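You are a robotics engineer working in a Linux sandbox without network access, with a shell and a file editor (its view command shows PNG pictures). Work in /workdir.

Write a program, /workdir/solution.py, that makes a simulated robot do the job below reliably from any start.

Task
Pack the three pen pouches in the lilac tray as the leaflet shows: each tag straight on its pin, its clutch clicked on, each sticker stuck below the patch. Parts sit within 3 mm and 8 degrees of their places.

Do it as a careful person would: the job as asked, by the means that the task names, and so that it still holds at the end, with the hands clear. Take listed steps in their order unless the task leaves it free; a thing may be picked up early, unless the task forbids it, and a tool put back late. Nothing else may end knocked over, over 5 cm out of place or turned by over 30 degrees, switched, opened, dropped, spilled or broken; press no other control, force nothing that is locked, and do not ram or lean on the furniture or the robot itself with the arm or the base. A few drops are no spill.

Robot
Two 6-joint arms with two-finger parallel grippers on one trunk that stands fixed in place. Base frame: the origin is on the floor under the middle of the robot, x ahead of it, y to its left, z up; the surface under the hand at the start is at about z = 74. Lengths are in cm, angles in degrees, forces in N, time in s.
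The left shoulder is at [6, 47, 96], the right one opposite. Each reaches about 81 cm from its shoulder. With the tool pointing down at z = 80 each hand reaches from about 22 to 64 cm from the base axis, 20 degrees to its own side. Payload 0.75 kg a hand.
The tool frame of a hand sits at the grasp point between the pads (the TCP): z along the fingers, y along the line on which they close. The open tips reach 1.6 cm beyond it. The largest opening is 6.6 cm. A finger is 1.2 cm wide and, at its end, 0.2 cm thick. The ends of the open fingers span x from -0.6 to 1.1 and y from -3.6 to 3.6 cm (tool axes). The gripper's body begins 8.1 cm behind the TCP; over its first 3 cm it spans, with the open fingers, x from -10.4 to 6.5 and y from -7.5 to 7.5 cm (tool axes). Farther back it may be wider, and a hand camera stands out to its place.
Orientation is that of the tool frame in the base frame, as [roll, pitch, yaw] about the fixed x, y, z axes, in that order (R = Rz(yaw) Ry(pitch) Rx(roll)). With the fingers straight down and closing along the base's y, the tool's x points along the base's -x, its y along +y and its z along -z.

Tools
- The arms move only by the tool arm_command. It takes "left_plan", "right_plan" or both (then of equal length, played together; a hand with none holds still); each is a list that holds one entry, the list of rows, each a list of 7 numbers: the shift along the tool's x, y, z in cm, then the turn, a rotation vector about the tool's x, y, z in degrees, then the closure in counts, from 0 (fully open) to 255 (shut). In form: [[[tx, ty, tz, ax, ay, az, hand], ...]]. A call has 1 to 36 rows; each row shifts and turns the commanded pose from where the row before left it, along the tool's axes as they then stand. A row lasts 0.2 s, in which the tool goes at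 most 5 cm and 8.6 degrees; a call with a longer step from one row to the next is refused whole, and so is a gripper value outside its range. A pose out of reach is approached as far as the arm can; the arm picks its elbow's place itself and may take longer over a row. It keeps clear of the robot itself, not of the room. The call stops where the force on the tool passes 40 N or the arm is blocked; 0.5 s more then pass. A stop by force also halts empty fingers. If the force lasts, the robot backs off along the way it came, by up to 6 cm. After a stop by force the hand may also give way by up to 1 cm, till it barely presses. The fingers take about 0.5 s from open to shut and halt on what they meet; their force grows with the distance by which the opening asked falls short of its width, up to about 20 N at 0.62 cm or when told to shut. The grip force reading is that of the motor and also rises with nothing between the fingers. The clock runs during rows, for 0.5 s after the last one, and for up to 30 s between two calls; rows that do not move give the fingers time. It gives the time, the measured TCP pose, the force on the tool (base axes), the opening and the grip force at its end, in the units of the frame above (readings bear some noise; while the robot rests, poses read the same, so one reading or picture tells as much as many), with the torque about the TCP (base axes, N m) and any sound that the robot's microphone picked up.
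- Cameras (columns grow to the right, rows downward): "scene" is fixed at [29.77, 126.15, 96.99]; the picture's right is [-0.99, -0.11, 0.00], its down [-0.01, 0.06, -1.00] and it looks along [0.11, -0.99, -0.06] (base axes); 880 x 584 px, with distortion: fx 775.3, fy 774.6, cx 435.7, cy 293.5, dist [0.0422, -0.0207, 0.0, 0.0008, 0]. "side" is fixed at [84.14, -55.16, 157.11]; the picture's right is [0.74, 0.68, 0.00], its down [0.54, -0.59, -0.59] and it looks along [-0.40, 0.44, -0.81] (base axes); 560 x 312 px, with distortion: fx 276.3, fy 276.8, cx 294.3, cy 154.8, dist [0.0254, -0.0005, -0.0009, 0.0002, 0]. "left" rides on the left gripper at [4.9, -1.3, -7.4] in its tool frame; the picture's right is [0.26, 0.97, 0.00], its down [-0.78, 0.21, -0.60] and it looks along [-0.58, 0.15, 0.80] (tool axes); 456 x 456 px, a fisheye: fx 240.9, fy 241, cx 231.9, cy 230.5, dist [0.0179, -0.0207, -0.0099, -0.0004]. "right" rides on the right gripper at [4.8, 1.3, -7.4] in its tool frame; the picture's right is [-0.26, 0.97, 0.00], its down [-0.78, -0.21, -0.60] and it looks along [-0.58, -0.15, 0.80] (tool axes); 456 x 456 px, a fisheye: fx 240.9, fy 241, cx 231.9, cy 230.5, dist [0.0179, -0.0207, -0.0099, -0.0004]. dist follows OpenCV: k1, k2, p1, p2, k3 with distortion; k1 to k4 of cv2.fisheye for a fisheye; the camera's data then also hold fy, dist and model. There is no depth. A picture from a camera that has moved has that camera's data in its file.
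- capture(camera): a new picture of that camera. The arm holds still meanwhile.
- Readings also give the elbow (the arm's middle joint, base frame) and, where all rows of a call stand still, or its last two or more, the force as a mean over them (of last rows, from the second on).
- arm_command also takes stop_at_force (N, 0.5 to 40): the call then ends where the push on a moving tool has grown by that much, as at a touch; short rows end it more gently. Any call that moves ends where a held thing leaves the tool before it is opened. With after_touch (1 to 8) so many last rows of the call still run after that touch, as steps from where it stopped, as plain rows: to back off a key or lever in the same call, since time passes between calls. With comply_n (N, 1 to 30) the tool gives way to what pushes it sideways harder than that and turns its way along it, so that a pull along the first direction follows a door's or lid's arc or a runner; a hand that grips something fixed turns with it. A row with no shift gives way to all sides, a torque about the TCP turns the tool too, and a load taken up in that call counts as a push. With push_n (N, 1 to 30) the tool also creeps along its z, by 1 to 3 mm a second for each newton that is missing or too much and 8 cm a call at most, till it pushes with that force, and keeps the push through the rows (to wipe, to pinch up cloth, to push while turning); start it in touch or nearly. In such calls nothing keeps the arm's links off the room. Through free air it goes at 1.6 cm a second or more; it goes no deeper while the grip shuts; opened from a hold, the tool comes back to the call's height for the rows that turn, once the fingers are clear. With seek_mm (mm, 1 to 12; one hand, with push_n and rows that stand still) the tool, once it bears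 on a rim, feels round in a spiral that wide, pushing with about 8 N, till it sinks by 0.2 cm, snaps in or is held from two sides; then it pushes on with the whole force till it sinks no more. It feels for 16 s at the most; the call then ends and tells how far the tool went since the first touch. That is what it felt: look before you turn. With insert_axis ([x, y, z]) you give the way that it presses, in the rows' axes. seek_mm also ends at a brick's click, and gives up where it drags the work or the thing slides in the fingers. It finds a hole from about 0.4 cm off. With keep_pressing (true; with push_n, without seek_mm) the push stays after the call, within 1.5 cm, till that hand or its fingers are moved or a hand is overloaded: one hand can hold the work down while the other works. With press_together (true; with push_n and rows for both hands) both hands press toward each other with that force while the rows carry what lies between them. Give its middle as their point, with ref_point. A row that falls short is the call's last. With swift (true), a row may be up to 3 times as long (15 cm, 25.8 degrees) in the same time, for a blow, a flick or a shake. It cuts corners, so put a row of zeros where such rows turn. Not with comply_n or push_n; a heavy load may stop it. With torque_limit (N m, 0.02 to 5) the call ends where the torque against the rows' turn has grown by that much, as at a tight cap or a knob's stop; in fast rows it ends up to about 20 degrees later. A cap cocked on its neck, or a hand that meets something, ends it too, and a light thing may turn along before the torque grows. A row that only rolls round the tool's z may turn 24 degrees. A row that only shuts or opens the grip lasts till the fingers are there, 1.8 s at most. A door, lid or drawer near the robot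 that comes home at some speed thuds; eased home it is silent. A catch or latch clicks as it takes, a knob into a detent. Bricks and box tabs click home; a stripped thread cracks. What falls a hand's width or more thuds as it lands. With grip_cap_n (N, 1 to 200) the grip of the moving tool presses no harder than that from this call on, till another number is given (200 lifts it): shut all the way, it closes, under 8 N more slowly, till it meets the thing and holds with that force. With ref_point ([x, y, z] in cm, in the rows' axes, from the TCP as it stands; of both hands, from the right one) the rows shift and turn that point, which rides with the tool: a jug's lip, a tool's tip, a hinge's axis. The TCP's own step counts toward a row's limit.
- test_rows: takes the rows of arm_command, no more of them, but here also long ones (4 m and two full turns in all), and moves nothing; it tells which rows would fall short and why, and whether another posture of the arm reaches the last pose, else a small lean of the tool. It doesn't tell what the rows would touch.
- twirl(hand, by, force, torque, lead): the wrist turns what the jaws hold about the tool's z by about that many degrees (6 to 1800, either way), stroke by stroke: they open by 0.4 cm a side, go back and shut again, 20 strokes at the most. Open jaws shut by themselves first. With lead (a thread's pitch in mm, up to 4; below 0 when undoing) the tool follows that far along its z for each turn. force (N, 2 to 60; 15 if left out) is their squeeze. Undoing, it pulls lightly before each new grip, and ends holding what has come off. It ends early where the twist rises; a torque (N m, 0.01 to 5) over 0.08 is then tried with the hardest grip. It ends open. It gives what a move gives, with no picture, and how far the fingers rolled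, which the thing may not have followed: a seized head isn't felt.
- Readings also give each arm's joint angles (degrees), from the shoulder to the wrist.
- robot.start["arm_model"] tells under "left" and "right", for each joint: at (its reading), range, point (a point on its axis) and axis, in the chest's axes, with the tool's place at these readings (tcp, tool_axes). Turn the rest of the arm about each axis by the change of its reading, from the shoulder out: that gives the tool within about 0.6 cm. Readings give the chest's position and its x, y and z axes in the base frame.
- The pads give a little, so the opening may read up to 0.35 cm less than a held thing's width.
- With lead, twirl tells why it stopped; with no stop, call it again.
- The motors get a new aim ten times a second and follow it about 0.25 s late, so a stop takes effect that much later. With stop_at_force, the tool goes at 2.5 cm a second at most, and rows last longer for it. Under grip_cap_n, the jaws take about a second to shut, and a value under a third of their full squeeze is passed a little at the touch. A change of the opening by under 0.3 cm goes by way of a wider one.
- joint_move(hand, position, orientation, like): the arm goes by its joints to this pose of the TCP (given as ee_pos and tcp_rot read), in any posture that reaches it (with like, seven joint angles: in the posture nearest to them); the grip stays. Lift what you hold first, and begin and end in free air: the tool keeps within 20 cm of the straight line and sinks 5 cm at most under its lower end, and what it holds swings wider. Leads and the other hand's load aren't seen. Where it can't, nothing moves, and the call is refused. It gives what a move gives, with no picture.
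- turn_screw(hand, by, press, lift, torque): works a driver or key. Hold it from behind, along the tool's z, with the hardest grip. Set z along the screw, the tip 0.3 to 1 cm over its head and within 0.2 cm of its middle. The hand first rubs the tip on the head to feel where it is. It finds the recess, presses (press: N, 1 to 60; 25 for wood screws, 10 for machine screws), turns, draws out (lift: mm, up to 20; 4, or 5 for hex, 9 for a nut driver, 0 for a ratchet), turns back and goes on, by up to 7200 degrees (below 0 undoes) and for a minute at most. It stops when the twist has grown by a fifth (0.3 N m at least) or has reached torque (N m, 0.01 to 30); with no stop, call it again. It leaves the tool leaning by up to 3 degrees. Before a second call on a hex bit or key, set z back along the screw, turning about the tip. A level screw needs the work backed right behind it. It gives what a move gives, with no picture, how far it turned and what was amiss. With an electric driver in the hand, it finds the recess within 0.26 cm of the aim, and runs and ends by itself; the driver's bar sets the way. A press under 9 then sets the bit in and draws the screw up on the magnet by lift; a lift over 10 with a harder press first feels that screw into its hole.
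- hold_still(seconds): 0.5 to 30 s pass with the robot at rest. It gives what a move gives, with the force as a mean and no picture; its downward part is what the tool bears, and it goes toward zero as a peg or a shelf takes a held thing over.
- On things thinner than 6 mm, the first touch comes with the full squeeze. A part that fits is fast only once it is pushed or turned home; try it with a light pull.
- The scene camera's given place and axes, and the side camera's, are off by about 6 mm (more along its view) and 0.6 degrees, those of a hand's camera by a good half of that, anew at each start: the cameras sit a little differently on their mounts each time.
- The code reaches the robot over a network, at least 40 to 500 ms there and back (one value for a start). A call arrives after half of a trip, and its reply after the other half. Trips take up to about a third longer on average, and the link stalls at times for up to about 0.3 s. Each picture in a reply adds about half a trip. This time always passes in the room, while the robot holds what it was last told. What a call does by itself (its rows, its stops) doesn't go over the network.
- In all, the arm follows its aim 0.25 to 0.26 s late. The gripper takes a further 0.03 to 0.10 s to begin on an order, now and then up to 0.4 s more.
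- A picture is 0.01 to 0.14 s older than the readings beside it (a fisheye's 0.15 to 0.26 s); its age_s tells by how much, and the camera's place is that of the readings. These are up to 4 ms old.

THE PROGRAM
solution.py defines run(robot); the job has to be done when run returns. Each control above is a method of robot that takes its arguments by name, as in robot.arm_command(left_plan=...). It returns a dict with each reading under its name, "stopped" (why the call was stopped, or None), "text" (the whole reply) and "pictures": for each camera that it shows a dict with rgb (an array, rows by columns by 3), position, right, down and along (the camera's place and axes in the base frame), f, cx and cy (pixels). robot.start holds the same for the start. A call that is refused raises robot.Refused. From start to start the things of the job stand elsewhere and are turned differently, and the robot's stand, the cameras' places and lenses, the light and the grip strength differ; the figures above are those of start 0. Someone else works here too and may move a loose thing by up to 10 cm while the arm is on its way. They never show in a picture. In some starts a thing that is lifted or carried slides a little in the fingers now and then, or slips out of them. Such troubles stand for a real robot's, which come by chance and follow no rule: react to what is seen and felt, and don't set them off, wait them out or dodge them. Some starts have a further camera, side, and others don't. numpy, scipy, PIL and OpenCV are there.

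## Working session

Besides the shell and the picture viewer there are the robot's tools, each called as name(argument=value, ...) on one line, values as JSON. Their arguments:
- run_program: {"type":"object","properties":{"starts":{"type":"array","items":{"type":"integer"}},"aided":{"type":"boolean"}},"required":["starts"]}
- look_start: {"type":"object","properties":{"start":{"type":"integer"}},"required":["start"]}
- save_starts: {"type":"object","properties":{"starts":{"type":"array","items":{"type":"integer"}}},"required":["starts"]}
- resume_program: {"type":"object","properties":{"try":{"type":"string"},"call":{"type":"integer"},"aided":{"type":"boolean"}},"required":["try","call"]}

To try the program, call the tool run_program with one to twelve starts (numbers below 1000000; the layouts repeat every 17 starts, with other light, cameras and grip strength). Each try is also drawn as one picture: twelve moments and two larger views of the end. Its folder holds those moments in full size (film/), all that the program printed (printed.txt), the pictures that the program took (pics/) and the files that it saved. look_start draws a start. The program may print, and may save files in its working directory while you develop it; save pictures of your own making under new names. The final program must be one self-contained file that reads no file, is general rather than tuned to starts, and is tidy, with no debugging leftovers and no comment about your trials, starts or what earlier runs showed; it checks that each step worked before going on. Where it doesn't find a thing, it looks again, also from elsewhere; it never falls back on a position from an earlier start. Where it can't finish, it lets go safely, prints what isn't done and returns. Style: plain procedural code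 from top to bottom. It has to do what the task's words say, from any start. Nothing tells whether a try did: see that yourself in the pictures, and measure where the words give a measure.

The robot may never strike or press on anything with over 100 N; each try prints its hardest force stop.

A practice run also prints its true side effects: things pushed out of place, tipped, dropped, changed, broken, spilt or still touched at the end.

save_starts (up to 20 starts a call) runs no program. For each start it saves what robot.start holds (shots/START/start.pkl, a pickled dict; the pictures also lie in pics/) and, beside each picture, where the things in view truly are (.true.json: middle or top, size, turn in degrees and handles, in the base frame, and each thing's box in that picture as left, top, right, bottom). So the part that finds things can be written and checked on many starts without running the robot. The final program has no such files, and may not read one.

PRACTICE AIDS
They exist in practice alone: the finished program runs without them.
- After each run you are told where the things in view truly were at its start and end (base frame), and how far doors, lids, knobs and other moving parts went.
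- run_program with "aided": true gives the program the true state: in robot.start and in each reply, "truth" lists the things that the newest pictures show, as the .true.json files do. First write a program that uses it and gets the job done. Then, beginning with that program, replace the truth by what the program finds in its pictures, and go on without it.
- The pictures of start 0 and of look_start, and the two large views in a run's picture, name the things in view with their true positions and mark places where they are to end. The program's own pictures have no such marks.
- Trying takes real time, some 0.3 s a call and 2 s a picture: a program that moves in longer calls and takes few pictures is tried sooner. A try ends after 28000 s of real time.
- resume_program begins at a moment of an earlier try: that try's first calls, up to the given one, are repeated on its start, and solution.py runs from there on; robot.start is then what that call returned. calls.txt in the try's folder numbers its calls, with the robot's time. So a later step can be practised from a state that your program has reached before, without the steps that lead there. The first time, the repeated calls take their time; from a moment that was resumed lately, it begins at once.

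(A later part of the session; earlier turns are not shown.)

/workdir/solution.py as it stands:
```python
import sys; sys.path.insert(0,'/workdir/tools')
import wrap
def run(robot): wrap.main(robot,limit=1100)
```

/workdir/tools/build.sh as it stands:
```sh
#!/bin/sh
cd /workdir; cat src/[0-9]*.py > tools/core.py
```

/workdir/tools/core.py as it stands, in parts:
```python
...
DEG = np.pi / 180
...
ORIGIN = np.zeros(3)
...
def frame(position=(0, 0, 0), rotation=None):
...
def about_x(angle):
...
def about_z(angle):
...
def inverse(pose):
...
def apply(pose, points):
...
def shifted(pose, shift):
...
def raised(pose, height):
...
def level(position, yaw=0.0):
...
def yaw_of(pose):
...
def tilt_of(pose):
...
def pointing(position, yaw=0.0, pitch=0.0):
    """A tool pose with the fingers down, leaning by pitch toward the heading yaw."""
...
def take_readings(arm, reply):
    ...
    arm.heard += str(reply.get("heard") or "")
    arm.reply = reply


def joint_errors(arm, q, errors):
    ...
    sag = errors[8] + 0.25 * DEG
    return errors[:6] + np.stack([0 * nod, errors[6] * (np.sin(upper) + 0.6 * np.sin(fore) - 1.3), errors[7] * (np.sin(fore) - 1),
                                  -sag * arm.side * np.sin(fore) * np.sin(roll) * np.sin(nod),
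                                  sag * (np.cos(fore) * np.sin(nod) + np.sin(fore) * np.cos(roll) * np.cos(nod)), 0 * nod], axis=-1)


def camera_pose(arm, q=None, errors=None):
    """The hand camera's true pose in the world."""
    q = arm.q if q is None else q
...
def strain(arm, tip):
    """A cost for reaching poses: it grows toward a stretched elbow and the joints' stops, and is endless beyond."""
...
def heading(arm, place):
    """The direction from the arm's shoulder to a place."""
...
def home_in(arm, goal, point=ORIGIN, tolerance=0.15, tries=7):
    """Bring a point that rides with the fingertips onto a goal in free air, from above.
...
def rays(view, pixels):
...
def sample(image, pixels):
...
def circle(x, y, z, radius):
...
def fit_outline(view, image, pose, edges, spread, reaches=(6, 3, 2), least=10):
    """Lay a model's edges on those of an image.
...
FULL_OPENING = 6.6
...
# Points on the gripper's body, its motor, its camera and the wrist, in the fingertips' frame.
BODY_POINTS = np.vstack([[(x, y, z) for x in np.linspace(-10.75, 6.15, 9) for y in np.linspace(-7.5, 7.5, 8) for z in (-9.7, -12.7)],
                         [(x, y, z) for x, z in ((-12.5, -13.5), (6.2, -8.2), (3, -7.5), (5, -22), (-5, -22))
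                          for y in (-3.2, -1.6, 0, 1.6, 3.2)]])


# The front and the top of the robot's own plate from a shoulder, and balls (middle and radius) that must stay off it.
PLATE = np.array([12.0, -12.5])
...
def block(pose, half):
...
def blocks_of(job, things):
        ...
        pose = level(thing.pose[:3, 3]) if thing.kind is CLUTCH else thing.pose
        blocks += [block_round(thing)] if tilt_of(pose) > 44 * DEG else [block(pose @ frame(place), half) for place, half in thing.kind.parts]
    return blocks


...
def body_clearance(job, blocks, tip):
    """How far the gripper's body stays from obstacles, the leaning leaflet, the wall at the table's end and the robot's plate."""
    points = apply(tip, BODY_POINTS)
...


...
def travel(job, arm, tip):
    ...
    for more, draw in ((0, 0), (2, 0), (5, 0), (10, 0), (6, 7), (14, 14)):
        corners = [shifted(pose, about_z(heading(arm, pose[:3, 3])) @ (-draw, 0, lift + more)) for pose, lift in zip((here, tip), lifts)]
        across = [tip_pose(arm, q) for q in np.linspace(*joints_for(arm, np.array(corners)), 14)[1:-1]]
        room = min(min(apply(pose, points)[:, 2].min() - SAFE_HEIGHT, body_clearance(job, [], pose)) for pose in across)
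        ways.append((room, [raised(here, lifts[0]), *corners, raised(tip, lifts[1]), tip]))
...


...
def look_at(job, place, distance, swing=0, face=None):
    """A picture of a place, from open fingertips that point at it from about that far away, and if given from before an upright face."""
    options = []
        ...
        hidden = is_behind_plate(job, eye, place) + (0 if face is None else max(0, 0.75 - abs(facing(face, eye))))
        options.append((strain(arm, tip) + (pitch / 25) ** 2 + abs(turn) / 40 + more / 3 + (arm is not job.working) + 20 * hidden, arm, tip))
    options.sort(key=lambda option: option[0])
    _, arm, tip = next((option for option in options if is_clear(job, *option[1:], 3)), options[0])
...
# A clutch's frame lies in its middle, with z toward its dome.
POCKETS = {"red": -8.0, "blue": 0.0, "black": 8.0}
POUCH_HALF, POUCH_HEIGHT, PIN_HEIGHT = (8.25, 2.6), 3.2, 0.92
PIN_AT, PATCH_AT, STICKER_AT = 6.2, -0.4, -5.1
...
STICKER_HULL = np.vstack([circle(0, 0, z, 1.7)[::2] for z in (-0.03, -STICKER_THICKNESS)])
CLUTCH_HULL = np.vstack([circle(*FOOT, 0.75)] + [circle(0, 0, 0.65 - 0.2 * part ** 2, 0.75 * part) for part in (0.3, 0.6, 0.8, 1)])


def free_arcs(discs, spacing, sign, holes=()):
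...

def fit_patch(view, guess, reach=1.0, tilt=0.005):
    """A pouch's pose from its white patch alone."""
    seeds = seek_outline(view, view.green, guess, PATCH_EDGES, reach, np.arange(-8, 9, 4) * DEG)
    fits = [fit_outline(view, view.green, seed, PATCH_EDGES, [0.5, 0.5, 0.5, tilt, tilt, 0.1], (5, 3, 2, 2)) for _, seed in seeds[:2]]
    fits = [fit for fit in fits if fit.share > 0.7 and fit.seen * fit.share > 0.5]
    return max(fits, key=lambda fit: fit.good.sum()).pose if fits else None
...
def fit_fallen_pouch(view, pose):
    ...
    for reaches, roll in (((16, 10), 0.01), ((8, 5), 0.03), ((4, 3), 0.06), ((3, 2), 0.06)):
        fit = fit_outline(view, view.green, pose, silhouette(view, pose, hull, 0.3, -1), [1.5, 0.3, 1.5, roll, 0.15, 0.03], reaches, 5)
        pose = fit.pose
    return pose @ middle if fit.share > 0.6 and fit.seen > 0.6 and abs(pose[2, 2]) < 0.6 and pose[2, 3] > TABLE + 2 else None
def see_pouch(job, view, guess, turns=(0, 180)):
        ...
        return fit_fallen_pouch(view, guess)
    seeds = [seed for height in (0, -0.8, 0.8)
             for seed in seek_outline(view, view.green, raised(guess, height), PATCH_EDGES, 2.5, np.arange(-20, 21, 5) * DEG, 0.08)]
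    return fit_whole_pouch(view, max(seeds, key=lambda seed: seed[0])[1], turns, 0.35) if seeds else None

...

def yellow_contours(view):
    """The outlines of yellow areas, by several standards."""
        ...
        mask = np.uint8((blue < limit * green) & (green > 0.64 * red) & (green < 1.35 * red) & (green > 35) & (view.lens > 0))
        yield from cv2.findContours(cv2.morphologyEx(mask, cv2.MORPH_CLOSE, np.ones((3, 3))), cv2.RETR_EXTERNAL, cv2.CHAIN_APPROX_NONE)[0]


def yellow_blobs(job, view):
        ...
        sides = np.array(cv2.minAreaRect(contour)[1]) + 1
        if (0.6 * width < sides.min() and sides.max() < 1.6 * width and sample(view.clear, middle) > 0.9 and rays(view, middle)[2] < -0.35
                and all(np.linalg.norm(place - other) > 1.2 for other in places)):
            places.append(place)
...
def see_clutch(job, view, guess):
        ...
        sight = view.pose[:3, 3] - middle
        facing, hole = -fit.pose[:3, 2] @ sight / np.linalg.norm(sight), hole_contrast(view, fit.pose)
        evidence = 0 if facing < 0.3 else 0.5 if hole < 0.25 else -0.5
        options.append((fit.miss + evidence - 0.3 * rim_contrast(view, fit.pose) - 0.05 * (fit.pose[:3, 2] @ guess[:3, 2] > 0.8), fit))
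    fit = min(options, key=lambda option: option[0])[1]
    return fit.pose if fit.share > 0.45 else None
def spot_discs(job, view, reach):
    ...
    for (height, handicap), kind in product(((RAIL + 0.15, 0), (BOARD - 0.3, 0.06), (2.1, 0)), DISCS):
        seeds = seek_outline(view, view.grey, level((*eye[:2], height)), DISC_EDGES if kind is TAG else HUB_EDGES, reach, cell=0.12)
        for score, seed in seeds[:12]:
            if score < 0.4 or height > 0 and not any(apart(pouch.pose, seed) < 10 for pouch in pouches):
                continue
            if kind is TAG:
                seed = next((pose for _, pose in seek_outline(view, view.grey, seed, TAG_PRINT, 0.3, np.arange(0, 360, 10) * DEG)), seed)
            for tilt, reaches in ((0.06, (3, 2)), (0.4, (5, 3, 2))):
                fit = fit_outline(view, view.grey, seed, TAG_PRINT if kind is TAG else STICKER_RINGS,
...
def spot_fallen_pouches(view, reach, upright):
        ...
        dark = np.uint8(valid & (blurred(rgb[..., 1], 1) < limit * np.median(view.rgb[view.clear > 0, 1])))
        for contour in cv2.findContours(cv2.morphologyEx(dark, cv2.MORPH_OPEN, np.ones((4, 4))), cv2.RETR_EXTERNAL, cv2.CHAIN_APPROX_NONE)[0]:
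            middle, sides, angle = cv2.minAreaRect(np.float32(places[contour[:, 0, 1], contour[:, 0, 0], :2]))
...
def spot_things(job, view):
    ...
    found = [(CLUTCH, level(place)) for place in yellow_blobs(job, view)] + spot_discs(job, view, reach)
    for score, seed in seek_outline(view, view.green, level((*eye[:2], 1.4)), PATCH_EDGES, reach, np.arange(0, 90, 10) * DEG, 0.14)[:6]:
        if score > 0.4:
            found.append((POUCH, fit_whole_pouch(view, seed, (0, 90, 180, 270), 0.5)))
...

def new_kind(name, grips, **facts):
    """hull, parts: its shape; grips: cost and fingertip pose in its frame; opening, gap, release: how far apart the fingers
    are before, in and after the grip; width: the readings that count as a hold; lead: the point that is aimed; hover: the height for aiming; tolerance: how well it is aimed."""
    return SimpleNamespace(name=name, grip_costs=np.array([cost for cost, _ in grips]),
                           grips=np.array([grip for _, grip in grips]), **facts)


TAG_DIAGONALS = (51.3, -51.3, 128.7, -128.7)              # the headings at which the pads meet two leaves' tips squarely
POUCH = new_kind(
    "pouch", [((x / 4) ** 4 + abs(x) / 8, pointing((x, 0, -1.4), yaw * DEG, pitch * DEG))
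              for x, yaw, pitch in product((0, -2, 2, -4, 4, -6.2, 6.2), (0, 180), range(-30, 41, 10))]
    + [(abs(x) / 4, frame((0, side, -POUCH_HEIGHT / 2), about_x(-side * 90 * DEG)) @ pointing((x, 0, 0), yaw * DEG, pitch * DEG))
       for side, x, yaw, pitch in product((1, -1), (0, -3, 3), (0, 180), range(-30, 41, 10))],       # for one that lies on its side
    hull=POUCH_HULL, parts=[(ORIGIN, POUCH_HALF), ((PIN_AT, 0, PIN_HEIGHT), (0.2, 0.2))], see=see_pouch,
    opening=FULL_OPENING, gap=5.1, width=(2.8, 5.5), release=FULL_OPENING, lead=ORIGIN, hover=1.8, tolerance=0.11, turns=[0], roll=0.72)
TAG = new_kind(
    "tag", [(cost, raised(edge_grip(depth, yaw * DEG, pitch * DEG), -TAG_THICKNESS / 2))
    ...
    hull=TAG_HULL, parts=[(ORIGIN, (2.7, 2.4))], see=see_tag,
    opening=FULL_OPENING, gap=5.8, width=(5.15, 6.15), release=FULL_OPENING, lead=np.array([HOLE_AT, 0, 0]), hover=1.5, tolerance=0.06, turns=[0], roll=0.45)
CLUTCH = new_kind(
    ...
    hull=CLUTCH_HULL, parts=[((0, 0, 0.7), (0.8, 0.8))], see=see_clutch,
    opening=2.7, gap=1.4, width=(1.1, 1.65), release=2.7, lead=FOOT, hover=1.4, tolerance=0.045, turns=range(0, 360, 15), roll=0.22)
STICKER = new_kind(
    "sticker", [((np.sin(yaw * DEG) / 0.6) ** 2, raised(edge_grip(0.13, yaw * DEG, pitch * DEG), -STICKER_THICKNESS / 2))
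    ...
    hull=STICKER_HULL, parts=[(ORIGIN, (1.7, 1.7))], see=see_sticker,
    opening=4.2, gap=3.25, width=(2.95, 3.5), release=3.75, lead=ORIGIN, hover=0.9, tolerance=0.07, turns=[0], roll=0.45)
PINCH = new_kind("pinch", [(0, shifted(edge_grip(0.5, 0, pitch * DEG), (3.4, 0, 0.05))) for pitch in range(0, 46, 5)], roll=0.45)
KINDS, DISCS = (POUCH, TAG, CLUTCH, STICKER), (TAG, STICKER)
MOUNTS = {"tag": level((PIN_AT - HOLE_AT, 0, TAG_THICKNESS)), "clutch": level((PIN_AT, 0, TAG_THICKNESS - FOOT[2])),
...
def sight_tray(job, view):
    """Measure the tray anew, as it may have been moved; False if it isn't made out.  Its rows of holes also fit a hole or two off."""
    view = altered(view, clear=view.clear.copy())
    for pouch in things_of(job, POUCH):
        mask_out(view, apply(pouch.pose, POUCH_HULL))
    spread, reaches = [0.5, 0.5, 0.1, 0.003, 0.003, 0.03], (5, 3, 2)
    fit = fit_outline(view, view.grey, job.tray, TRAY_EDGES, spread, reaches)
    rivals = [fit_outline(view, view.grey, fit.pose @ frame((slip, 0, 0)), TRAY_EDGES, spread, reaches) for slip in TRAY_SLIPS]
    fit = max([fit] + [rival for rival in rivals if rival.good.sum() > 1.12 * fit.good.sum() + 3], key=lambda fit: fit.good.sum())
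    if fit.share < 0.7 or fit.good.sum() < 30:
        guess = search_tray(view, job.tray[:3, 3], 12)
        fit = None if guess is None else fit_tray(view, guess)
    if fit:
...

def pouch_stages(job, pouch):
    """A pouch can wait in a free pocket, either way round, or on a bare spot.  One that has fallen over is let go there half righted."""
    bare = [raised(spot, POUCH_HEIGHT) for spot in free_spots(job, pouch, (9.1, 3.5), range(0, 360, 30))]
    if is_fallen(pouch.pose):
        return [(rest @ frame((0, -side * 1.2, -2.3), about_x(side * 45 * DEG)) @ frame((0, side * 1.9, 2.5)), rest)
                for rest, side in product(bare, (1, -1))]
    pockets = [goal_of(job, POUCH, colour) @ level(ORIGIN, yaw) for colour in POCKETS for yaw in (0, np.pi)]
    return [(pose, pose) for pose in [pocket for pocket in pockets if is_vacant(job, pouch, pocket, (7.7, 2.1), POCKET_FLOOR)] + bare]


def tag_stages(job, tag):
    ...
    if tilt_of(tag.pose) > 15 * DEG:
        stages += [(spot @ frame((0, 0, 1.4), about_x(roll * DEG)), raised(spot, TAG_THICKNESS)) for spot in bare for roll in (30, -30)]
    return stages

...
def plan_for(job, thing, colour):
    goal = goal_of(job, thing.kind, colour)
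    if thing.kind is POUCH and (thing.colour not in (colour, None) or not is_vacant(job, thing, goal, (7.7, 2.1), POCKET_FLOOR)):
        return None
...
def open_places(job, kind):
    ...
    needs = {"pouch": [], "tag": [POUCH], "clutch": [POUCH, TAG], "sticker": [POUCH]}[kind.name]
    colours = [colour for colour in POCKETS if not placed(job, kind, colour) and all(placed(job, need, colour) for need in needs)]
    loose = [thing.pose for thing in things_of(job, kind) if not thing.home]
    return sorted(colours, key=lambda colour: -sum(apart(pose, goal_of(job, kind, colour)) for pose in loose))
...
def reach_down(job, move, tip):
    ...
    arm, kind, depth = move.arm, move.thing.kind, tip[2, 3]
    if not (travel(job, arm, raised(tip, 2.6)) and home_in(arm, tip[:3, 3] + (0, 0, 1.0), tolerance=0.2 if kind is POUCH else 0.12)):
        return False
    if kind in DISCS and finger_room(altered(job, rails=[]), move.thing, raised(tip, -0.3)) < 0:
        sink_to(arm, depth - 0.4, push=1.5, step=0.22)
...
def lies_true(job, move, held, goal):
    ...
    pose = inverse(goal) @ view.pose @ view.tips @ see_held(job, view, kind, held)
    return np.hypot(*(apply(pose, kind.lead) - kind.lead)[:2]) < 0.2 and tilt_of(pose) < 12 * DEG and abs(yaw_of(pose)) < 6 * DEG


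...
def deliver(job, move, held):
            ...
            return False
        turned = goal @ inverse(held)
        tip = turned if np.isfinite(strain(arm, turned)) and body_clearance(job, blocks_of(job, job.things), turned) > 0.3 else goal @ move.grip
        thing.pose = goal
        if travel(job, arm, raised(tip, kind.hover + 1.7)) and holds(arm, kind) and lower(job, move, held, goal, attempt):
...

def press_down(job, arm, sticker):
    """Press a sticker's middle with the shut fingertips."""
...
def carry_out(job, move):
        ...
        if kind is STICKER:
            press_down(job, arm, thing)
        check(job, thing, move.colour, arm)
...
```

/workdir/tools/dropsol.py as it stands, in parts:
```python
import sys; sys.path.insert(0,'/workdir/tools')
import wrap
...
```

```bash
cd /workdir; cp tools/core.py /tmp/core_before.py; cat > /tmp/e3.py <<'EOF'
import sys; sys.path.insert(0,'/workdir/tools')
from ed import *
rep('''    return errors[:6] + np.stack([0 * nod, errors[6] * (np.sin(upper) + 0.6 * np.sin(fore) - 1.3), errors[7] * (np.sin(fore) - 1),
                                  -sag * arm.side * np.sin(fore) * np.sin(roll) * np.sin(nod),
                                  sag * (np.cos(fore) * np.sin(nod) + np.sin(fore) * np.cos(roll) * np.cos(nod)), 0 * nod], axis=-1)
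''','''    return errors[:6] + np.stack([0 * nod,
                                  errors[6] * (np.sin(upper) + 0.6 * np.sin(fore) - 1.3),
                                  errors[7] * (np.sin(fore) - 1),
                                  -sag * arm.side * np.sin(fore) * np.sin(roll) * np.sin(nod),
                                  sag * (np.cos(fore) * np.sin(nod) + np.sin(fore) * np.cos(roll) * np.cos(nod)),
                                  0 * nod], axis=-1)
''')
rep('''BODY_POINTS = np.vstack([[(x, y, z) for x in np.linspace(-10.75, 6.15, 9) for y in np.linspace(-7.5, 7.5, 8) for z in (-9.7, -12.7)],
''','''BODY_POINTS = np.vstack([list(product(np.linspace(-10.75, 6.15, 9), np.linspace(-7.5, 7.5, 8), (-9.7, -12.7))),
''')
rep('''for y in (-3.2, -1.6, 0, 1.6, 3.2)]])


# The front''','''for y in (-3.2, -1.6, 0, 1.6, 3.2)]])
# The front''')
rep('''        blocks += [block_round(thing)] if tilt_of(pose) > 44 * DEG else [block(pose @ frame(place), half) for place, half in thing.kind.parts]
''','''        if tilt_of(pose) > 44 * DEG:
            blocks.append(block_round(thing))
        else:
            blocks += [block(pose @ frame(place), half) for place, half in thing.kind.parts]
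''')
rep('''"""How far the gripper's body stays from obstacles, the leaning leaflet, the wall at the table's end and the robot's plate."""''',
    '''"""How far the gripper's body stays from obstacles, the leaning leaflet, the side wall and the robot's plate."""''')
rep('''        corners = [shifted(pose, about_z(heading(arm, pose[:3, 3])) @ (-draw, 0, lift + more)) for pose, lift in zip((here, tip), lifts)]
''','''        corners = [shifted(pose, about_z(heading(arm, pose[:3, 3])) @ (-draw, 0, lift + more))
                   for pose, lift in zip((here, tip), lifts)]
''')
rep('''"""A picture of a place, from open fingertips that point at it from about that far away, and if given from before an upright face."""''',
    '''"""A picture of a place, with open fingertips pointing at it from about that far; face is an upright side to be seen."""''')
rep('''        options.append((strain(arm, tip) + (pitch / 25) ** 2 + abs(turn) / 40 + more / 3 + (arm is not job.working) + 20 * hidden, arm, tip))
''','''        cost = strain(arm, tip) + (pitch / 25) ** 2 + abs(turn) / 40 + more / 3 + (arm is not job.working) + 20 * hidden
        options.append((cost, arm, tip))
''')
rep('''CLUTCH_HULL = np.vstack([circle(*FOOT, 0.75)] + [circle(0, 0, 0.65 - 0.2 * part ** 2, 0.75 * part) for part in (0.3, 0.6, 0.8, 1)])
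''','''CLUTCH_HULL = np.vstack([circle(*FOOT, 0.75)]
                        + [circle(0, 0, 0.65 - 0.2 * part ** 2, 0.75 * part) for part in (0.3, 0.6, 0.8, 1)])
''')
rep('def fit_patch(view, guess, reach=1.0, tilt=0.005):','def fit_patch(view, guess, reach=1.0):')
rep('''    fits = [fit_outline(view, view.green, seed, PATCH_EDGES, [0.5, 0.5, 0.5, tilt, tilt, 0.1], (5, 3, 2, 2)) for _, seed in seeds[:2]]
''','''    spread = [0.5, 0.5, 0.5, 0.005, 0.005, 0.1]
    fits = [fit_outline(view, view.green, seed, PATCH_EDGES, spread, (5, 3, 2, 2)) for _, seed in seeds[:2]]
''')
rep('''        fit = fit_outline(view, view.green, pose, silhouette(view, pose, hull, 0.3, -1), [1.5, 0.3, 1.5, roll, 0.15, 0.03], reaches, 5)
''','''        edges = silhouette(view, pose, hull, 0.3, -1)
        fit = fit_outline(view, view.green, pose, edges, [1.5, 0.3, 1.5, roll, 0.15, 0.03], reaches, 5)
''')
rep('''    seeds = [seed for height in (0, -0.8, 0.8)
             for seed in seek_outline(view, view.green, raised(guess, height), PATCH_EDGES, 2.5, np.arange(-20, 21, 5) * DEG, 0.08)]
''','''    yaws = np.arange(-20, 21, 5) * DEG
    seeds = [seed for height in (0, -0.8, 0.8)
             for seed in seek_outline(view, view.green, raised(guess, height), PATCH_EDGES, 2.5, yaws, 0.08)]
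''')
rep('''def yellow_contours(view):''','''def contours_of(mask, operation, size):
    cleaned = cv2.morphologyEx(mask, operation, np.ones((size, size)))
    return cv2.findContours(cleaned, cv2.RETR_EXTERNAL, cv2.CHAIN_APPROX_NONE)[0]


def yellow_contours(view):''')
rep('''        yield from cv2.findContours(cv2.morphologyEx(mask, cv2.MORPH_CLOSE, np.ones((3, 3))), cv2.RETR_EXTERNAL, cv2.CHAIN_APPROX_NONE)[0]
''','''        yield from contours_of(mask, cv2.MORPH_CLOSE, 3)
''')
rep('''cv2.findContours(cv2.morphologyEx(dark, cv2.MORPH_OPEN, np.ones((4, 4))), cv2.RETR_EXTERNAL, cv2.CHAIN_APPROX_NONE)[0]:''','''contours_of(dark, cv2.MORPH_OPEN, 4):''')
rep('''sample(view.clear, middle) > 0.9 and rays(view, middle)[2] < -0.35
                and all(''','''sample(view.clear, middle) > 0.9
                and rays(view, middle)[2] < -0.35 and all(''')
rep('''        facing, hole = -fit.pose[:3, 2] @ sight / np.linalg.norm(sight), hole_contrast(view, fit.pose)
        evidence = 0 if facing < 0.3 else 0.5 if hole < 0.25 else -0.5
        options.append((fit.miss + evidence - 0.3 * rim_contrast(view, fit.pose) - 0.05 * (fit.pose[:3, 2] @ guess[:3, 2] > 0.8), fit))
''','''        foot_shows = -fit.pose[:3, 2] @ sight / np.linalg.norm(sight) >= 0.3
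        evidence = (0.5 if hole_contrast(view, fit.pose) < 0.25 else -0.5) * foot_shows
        as_guessed = fit.pose[:3, 2] @ guess[:3, 2] > 0.8
        options.append((fit.miss + evidence - 0.3 * rim_contrast(view, fit.pose) - 0.05 * as_guessed, fit))
''')
rep('''        seeds = seek_outline(view, view.grey, level((*eye[:2], height)), DISC_EDGES if kind is TAG else HUB_EDGES, reach, cell=0.12)
        for score, seed in seeds[:12]:
''','''        ring = DISC_EDGES if kind is TAG else HUB_EDGES
        for score, seed in seek_outline(view, view.grey, level((*eye[:2], height)), ring, reach, cell=0.12)[:12]:
''')
rep('''                seed = next((pose for _, pose in seek_outline(view, view.grey, seed, TAG_PRINT, 0.3, np.arange(0, 360, 10) * DEG)), seed)
''','''                turned = seek_outline(view, view.grey, seed, TAG_PRINT, 0.3, np.arange(0, 360, 10) * DEG)
                seed = turned[0][1] if turned else seed
''')
rep('''    for score, seed in seek_outline(view, view.green, level((*eye[:2], 1.4)), PATCH_EDGES, reach, np.arange(0, 90, 10) * DEG, 0.14)[:6]:
''','''    yaws = np.arange(0, 90, 10) * DEG
    for score, seed in seek_outline(view, view.green, level((*eye[:2], 1.4)), PATCH_EDGES, reach, yaws, 0.14)[:6]:
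''')
func('new_kind','''
def new_kind(name, grips, **facts):
    """The facts about a kind of thing.

    grips: a cost and a fingertip pose in its frame for each; hull, parts: its shape; see: what measures its pose;
    opening, gap, release: how far apart the fingers are before, in and after the grip; width: the readings that count
    as a hold; lead: the point that is aimed; hover, tolerance: at what height and how well it is aimed;
    turns: those after which it looks the same; roll: the sine of how far the hand may lean sideways with it.
    """
    return SimpleNamespace(name=name, grip_costs=np.array([cost for cost, _ in grips]),
                           grips=np.array([grip for _, grip in grips]), **facts)
''')
rep('''    + [(abs(x) / 4, frame((0, side, -POUCH_HEIGHT / 2), about_x(-side * 90 * DEG)) @ pointing((x, 0, 0), yaw * DEG, pitch * DEG))
       for side, x, yaw, pitch in product((1, -1), (0, -3, 3), (0, 180), range(-30, 41, 10))],       # for one that lies on its side
''','''    + [(abs(x) / 4, frame((0, side, -POUCH_HEIGHT / 2), about_x(-side * 90 * DEG))           # for one that lies on its side
        @ pointing((x, 0, 0), yaw * DEG, pitch * DEG))
       for side, x, yaw, pitch in product((1, -1), (0, -3, 3), (0, 180), range(-30, 41, 10))],
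''')
rep('release=FULL_OPENING, lead=ORIGIN, hover=1.8','release=FULL_OPENING,\n    lead=ORIGIN, hover=1.8')
rep('release=FULL_OPENING, lead=np.array','release=FULL_OPENING,\n    lead=np.array')
rep('release=2.7, lead=FOOT','release=2.7,\n    lead=FOOT')
rep('release=3.75, lead=ORIGIN','release=3.75,\n    lead=ORIGIN')
rep('''PINCH = new_kind("pinch", [(0,''','''PINCH = new_kind(
    "pinch", [(0,''')
rep('''"""Measure the tray anew, as it may have been moved; False if it isn't made out.  Its rows of holes also fit a hole or two off."""''',
'''"""Measure the tray anew, as it may have been moved; False if it isn't made out.

    Its rows of holes also fit a hole or two off, so those fits are compared.
    """''')
rep('''    rivals = [fit_outline(view, view.grey, fit.pose @ frame((slip, 0, 0)), TRAY_EDGES, spread, reaches) for slip in TRAY_SLIPS]
    fit = max([fit] + [rival for rival in rivals if rival.good.sum() > 1.12 * fit.good.sum() + 3], key=lambda fit: fit.good.sum())
''','''    rivals = [fit_outline(view, view.grey, fit.pose @ frame((slip, 0, 0)), TRAY_EDGES, spread, reaches) for slip in TRAY_SLIPS]
    rival = max(rivals, key=lambda each: each.good.sum())
    if rival.good.sum() > 1.12 * fit.good.sum() + 3:
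        fit = rival
''')
rep('''"""A pouch can wait in a free pocket, either way round, or on a bare spot.  One that has fallen over is let go there half righted."""''',
'''"""A pouch can wait in a free pocket, either way round, or on a bare spot.

    One that has fallen over is let go half righted over a bare spot.
    """''')
rep('''    return [(pose, pose) for pose in [pocket for pocket in pockets if is_vacant(job, pouch, pocket, (7.7, 2.1), POCKET_FLOOR)] + bare]
''','''    return [(pose, pose) for pose in [pocket for pocket in pockets if is_free_pocket(job, pouch, pocket)] + bare]
''')
rep('''def pouch_stages(job, pouch):''','''def is_free_pocket(job, pouch, pose):
    return is_vacant(job, pouch, pose, (7.7, 2.1), POCKET_FLOOR)


def pouch_stages(job, pouch):''')
rep('not is_vacant(job, thing, goal, (7.7, 2.1), POCKET_FLOOR)):','not is_free_pocket(job, thing, goal)):')
rep('''raised(spot, TAG_THICKNESS)) for spot in bare for roll in (30, -30)]''','''raised(spot, TAG_THICKNESS))
                   for spot in bare for roll in (30, -30)]''')
rep('''    colours = [colour for colour in POCKETS if not placed(job, kind, colour) and all(placed''','''    colours = [colour for colour in POCKETS
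               if not placed(job, kind, colour) and all(placed''')
rep('''    if not (travel(job, arm, raised(tip, 2.6)) and home_in(arm, tip[:3, 3] + (0, 0, 1.0), tolerance=0.2 if kind is POUCH else 0.12)):
''','''    if not (travel(job, arm, raised(tip, 2.6))
            and home_in(arm, tip[:3, 3] + (0, 0, 1.0), tolerance=0.2 if kind is POUCH else 0.12)):
''')
rep('''    return np.hypot(*(apply(pose, kind.lead) - kind.lead)[:2]) < 0.2 and tilt_of(pose) < 12 * DEG and abs(yaw_of(pose)) < 6 * DEG
''','''    shift = apply(pose, kind.lead) - kind.lead
    return np.hypot(*shift[:2]) < 0.2 and tilt_of(pose) < 12 * DEG and abs(yaw_of(pose)) < 6 * DEG
''')
rep('''        turned = goal @ inverse(held)
        tip = turned if np.isfinite(strain(arm, turned)) and body_clearance(job, blocks_of(job, job.things), turned) > 0.3 else goal @ move.grip
''','''        tip = goal @ inverse(held)
        if not (np.isfinite(strain(arm, tip)) and body_clearance(job, blocks_of(job, job.things), tip) > 0.3):
            tip = goal @ move.grip
''')
rep('def press_down(job, arm, sticker):','def press_down(arm, sticker):')
rep('press_down(job, arm, thing)','press_down(arm, thing)')
rep('''    arm.reply = reply
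''','')
rep('''POCKETS = {"red": -8.0, "blue": 0.0, "black": 8.0}
''','''POCKETS = {"red": -8.0, "blue": 0.0, "black": 8.0}         # the leaflet's order across the tray; the pins lie at the far end
''')
EOF
python /tmp/e3.py; sh tools/build.sh; awk 'length>128 {print FILENAME":"FNR": "$0}' src/*.py; grep -n "\.reply" tools/wrap.py tools/dev.py tools/st.py; cd tools; python - <<'EOF'
import sys;sys.path.insert(0,'/tmp')
import core_before as a, core as b, numpy as np
for k in dir(a):
    x=getattr(a,k)
    if isinstance(x,np.ndarray): assert np.array_equal(x,getattr(b,k)),k
for k in ('POUCH','TAG','CLUTCH','STICKER','PINCH'): assert np.array_equal(getattr(a,k).grips,getattr(b,k).grips)
print('ok')
EOF
cat st.py
```

```text
tools/dev.py:30:        T=tip_pose(a);r=a.reply
tools/dev.py:60:        T=tip_pose(a);r=a.reply
ok
import wrap
from wrap import *
def state(run,call):
    W.robot=SimpleNamespace();S=pickle.load(open(f'/workdir/runs/{run}/states.pkl','rb'));job,kind,C=loads(S[call]);return job
def log(run):
    W.robot=SimpleNamespace();L=pickle.load(open(f'/workdir/runs/{run}/log.pkl','rb'));return L
def vj(L,k,arms=None):
    n,v,p=L[k];j=loads(p['job']);j.arms=arms;return unstrip(copy.copy(v)),j,p
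def tru(p,name=''): return [(t['name'],np.round(np.array(t['centre'])-p['C'],2),t['yaw']+90,t['tilt']) for t in p['truth'] or [] if name in t['name']]
```

```bash
cd /workdir/tools; python - <<'EOF'
import sys;sys.path.insert(0,'/tmp')
from st import *
import core_before as a
L=log('061_start231');n=0
def same(x,y): return (x is None and y is None) or np.allclose(x,y)
for k,(name,v,p) in enumerate(L):
    if name in('search','find_again','check') and k%2==0:
        v,j,p=vj(L,k);j.searches=0;j.things=[t for t in j.things if t.kind is not POUCH]
        j2=copy.copy(j);j2.things=[]; j.things=[]
        A=a.spot_things(j2,v);B=core.spot_things(j,v)
        assert [x.name for x,_ in A]==[x.name for x,_ in B] and all(same(x[1],y[1]) for x,y in zip(A,B)),k
        for kind,pose in B:
            if kind is CLUTCH: assert same(a.see_clutch(j2,v,pose),core.see_clutch(j,v,pose))
            if kind is POUCH: assert same(a.see_pouch(j2,v,pose),core.see_pouch(j,v,pose)) and same(a.fit_patch(v,pose),core.fit_patch(v,pose))
        assert a.sight_tray(j2,v)==core.sight_tray(j,v) and same(j.tray,j2.tray);n+=1
print('same on',n)
EOF
cd ..; cp tools/core.py solution.py; rm -rf src_061; cp -r src src_061
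```

```text
same on 26
```

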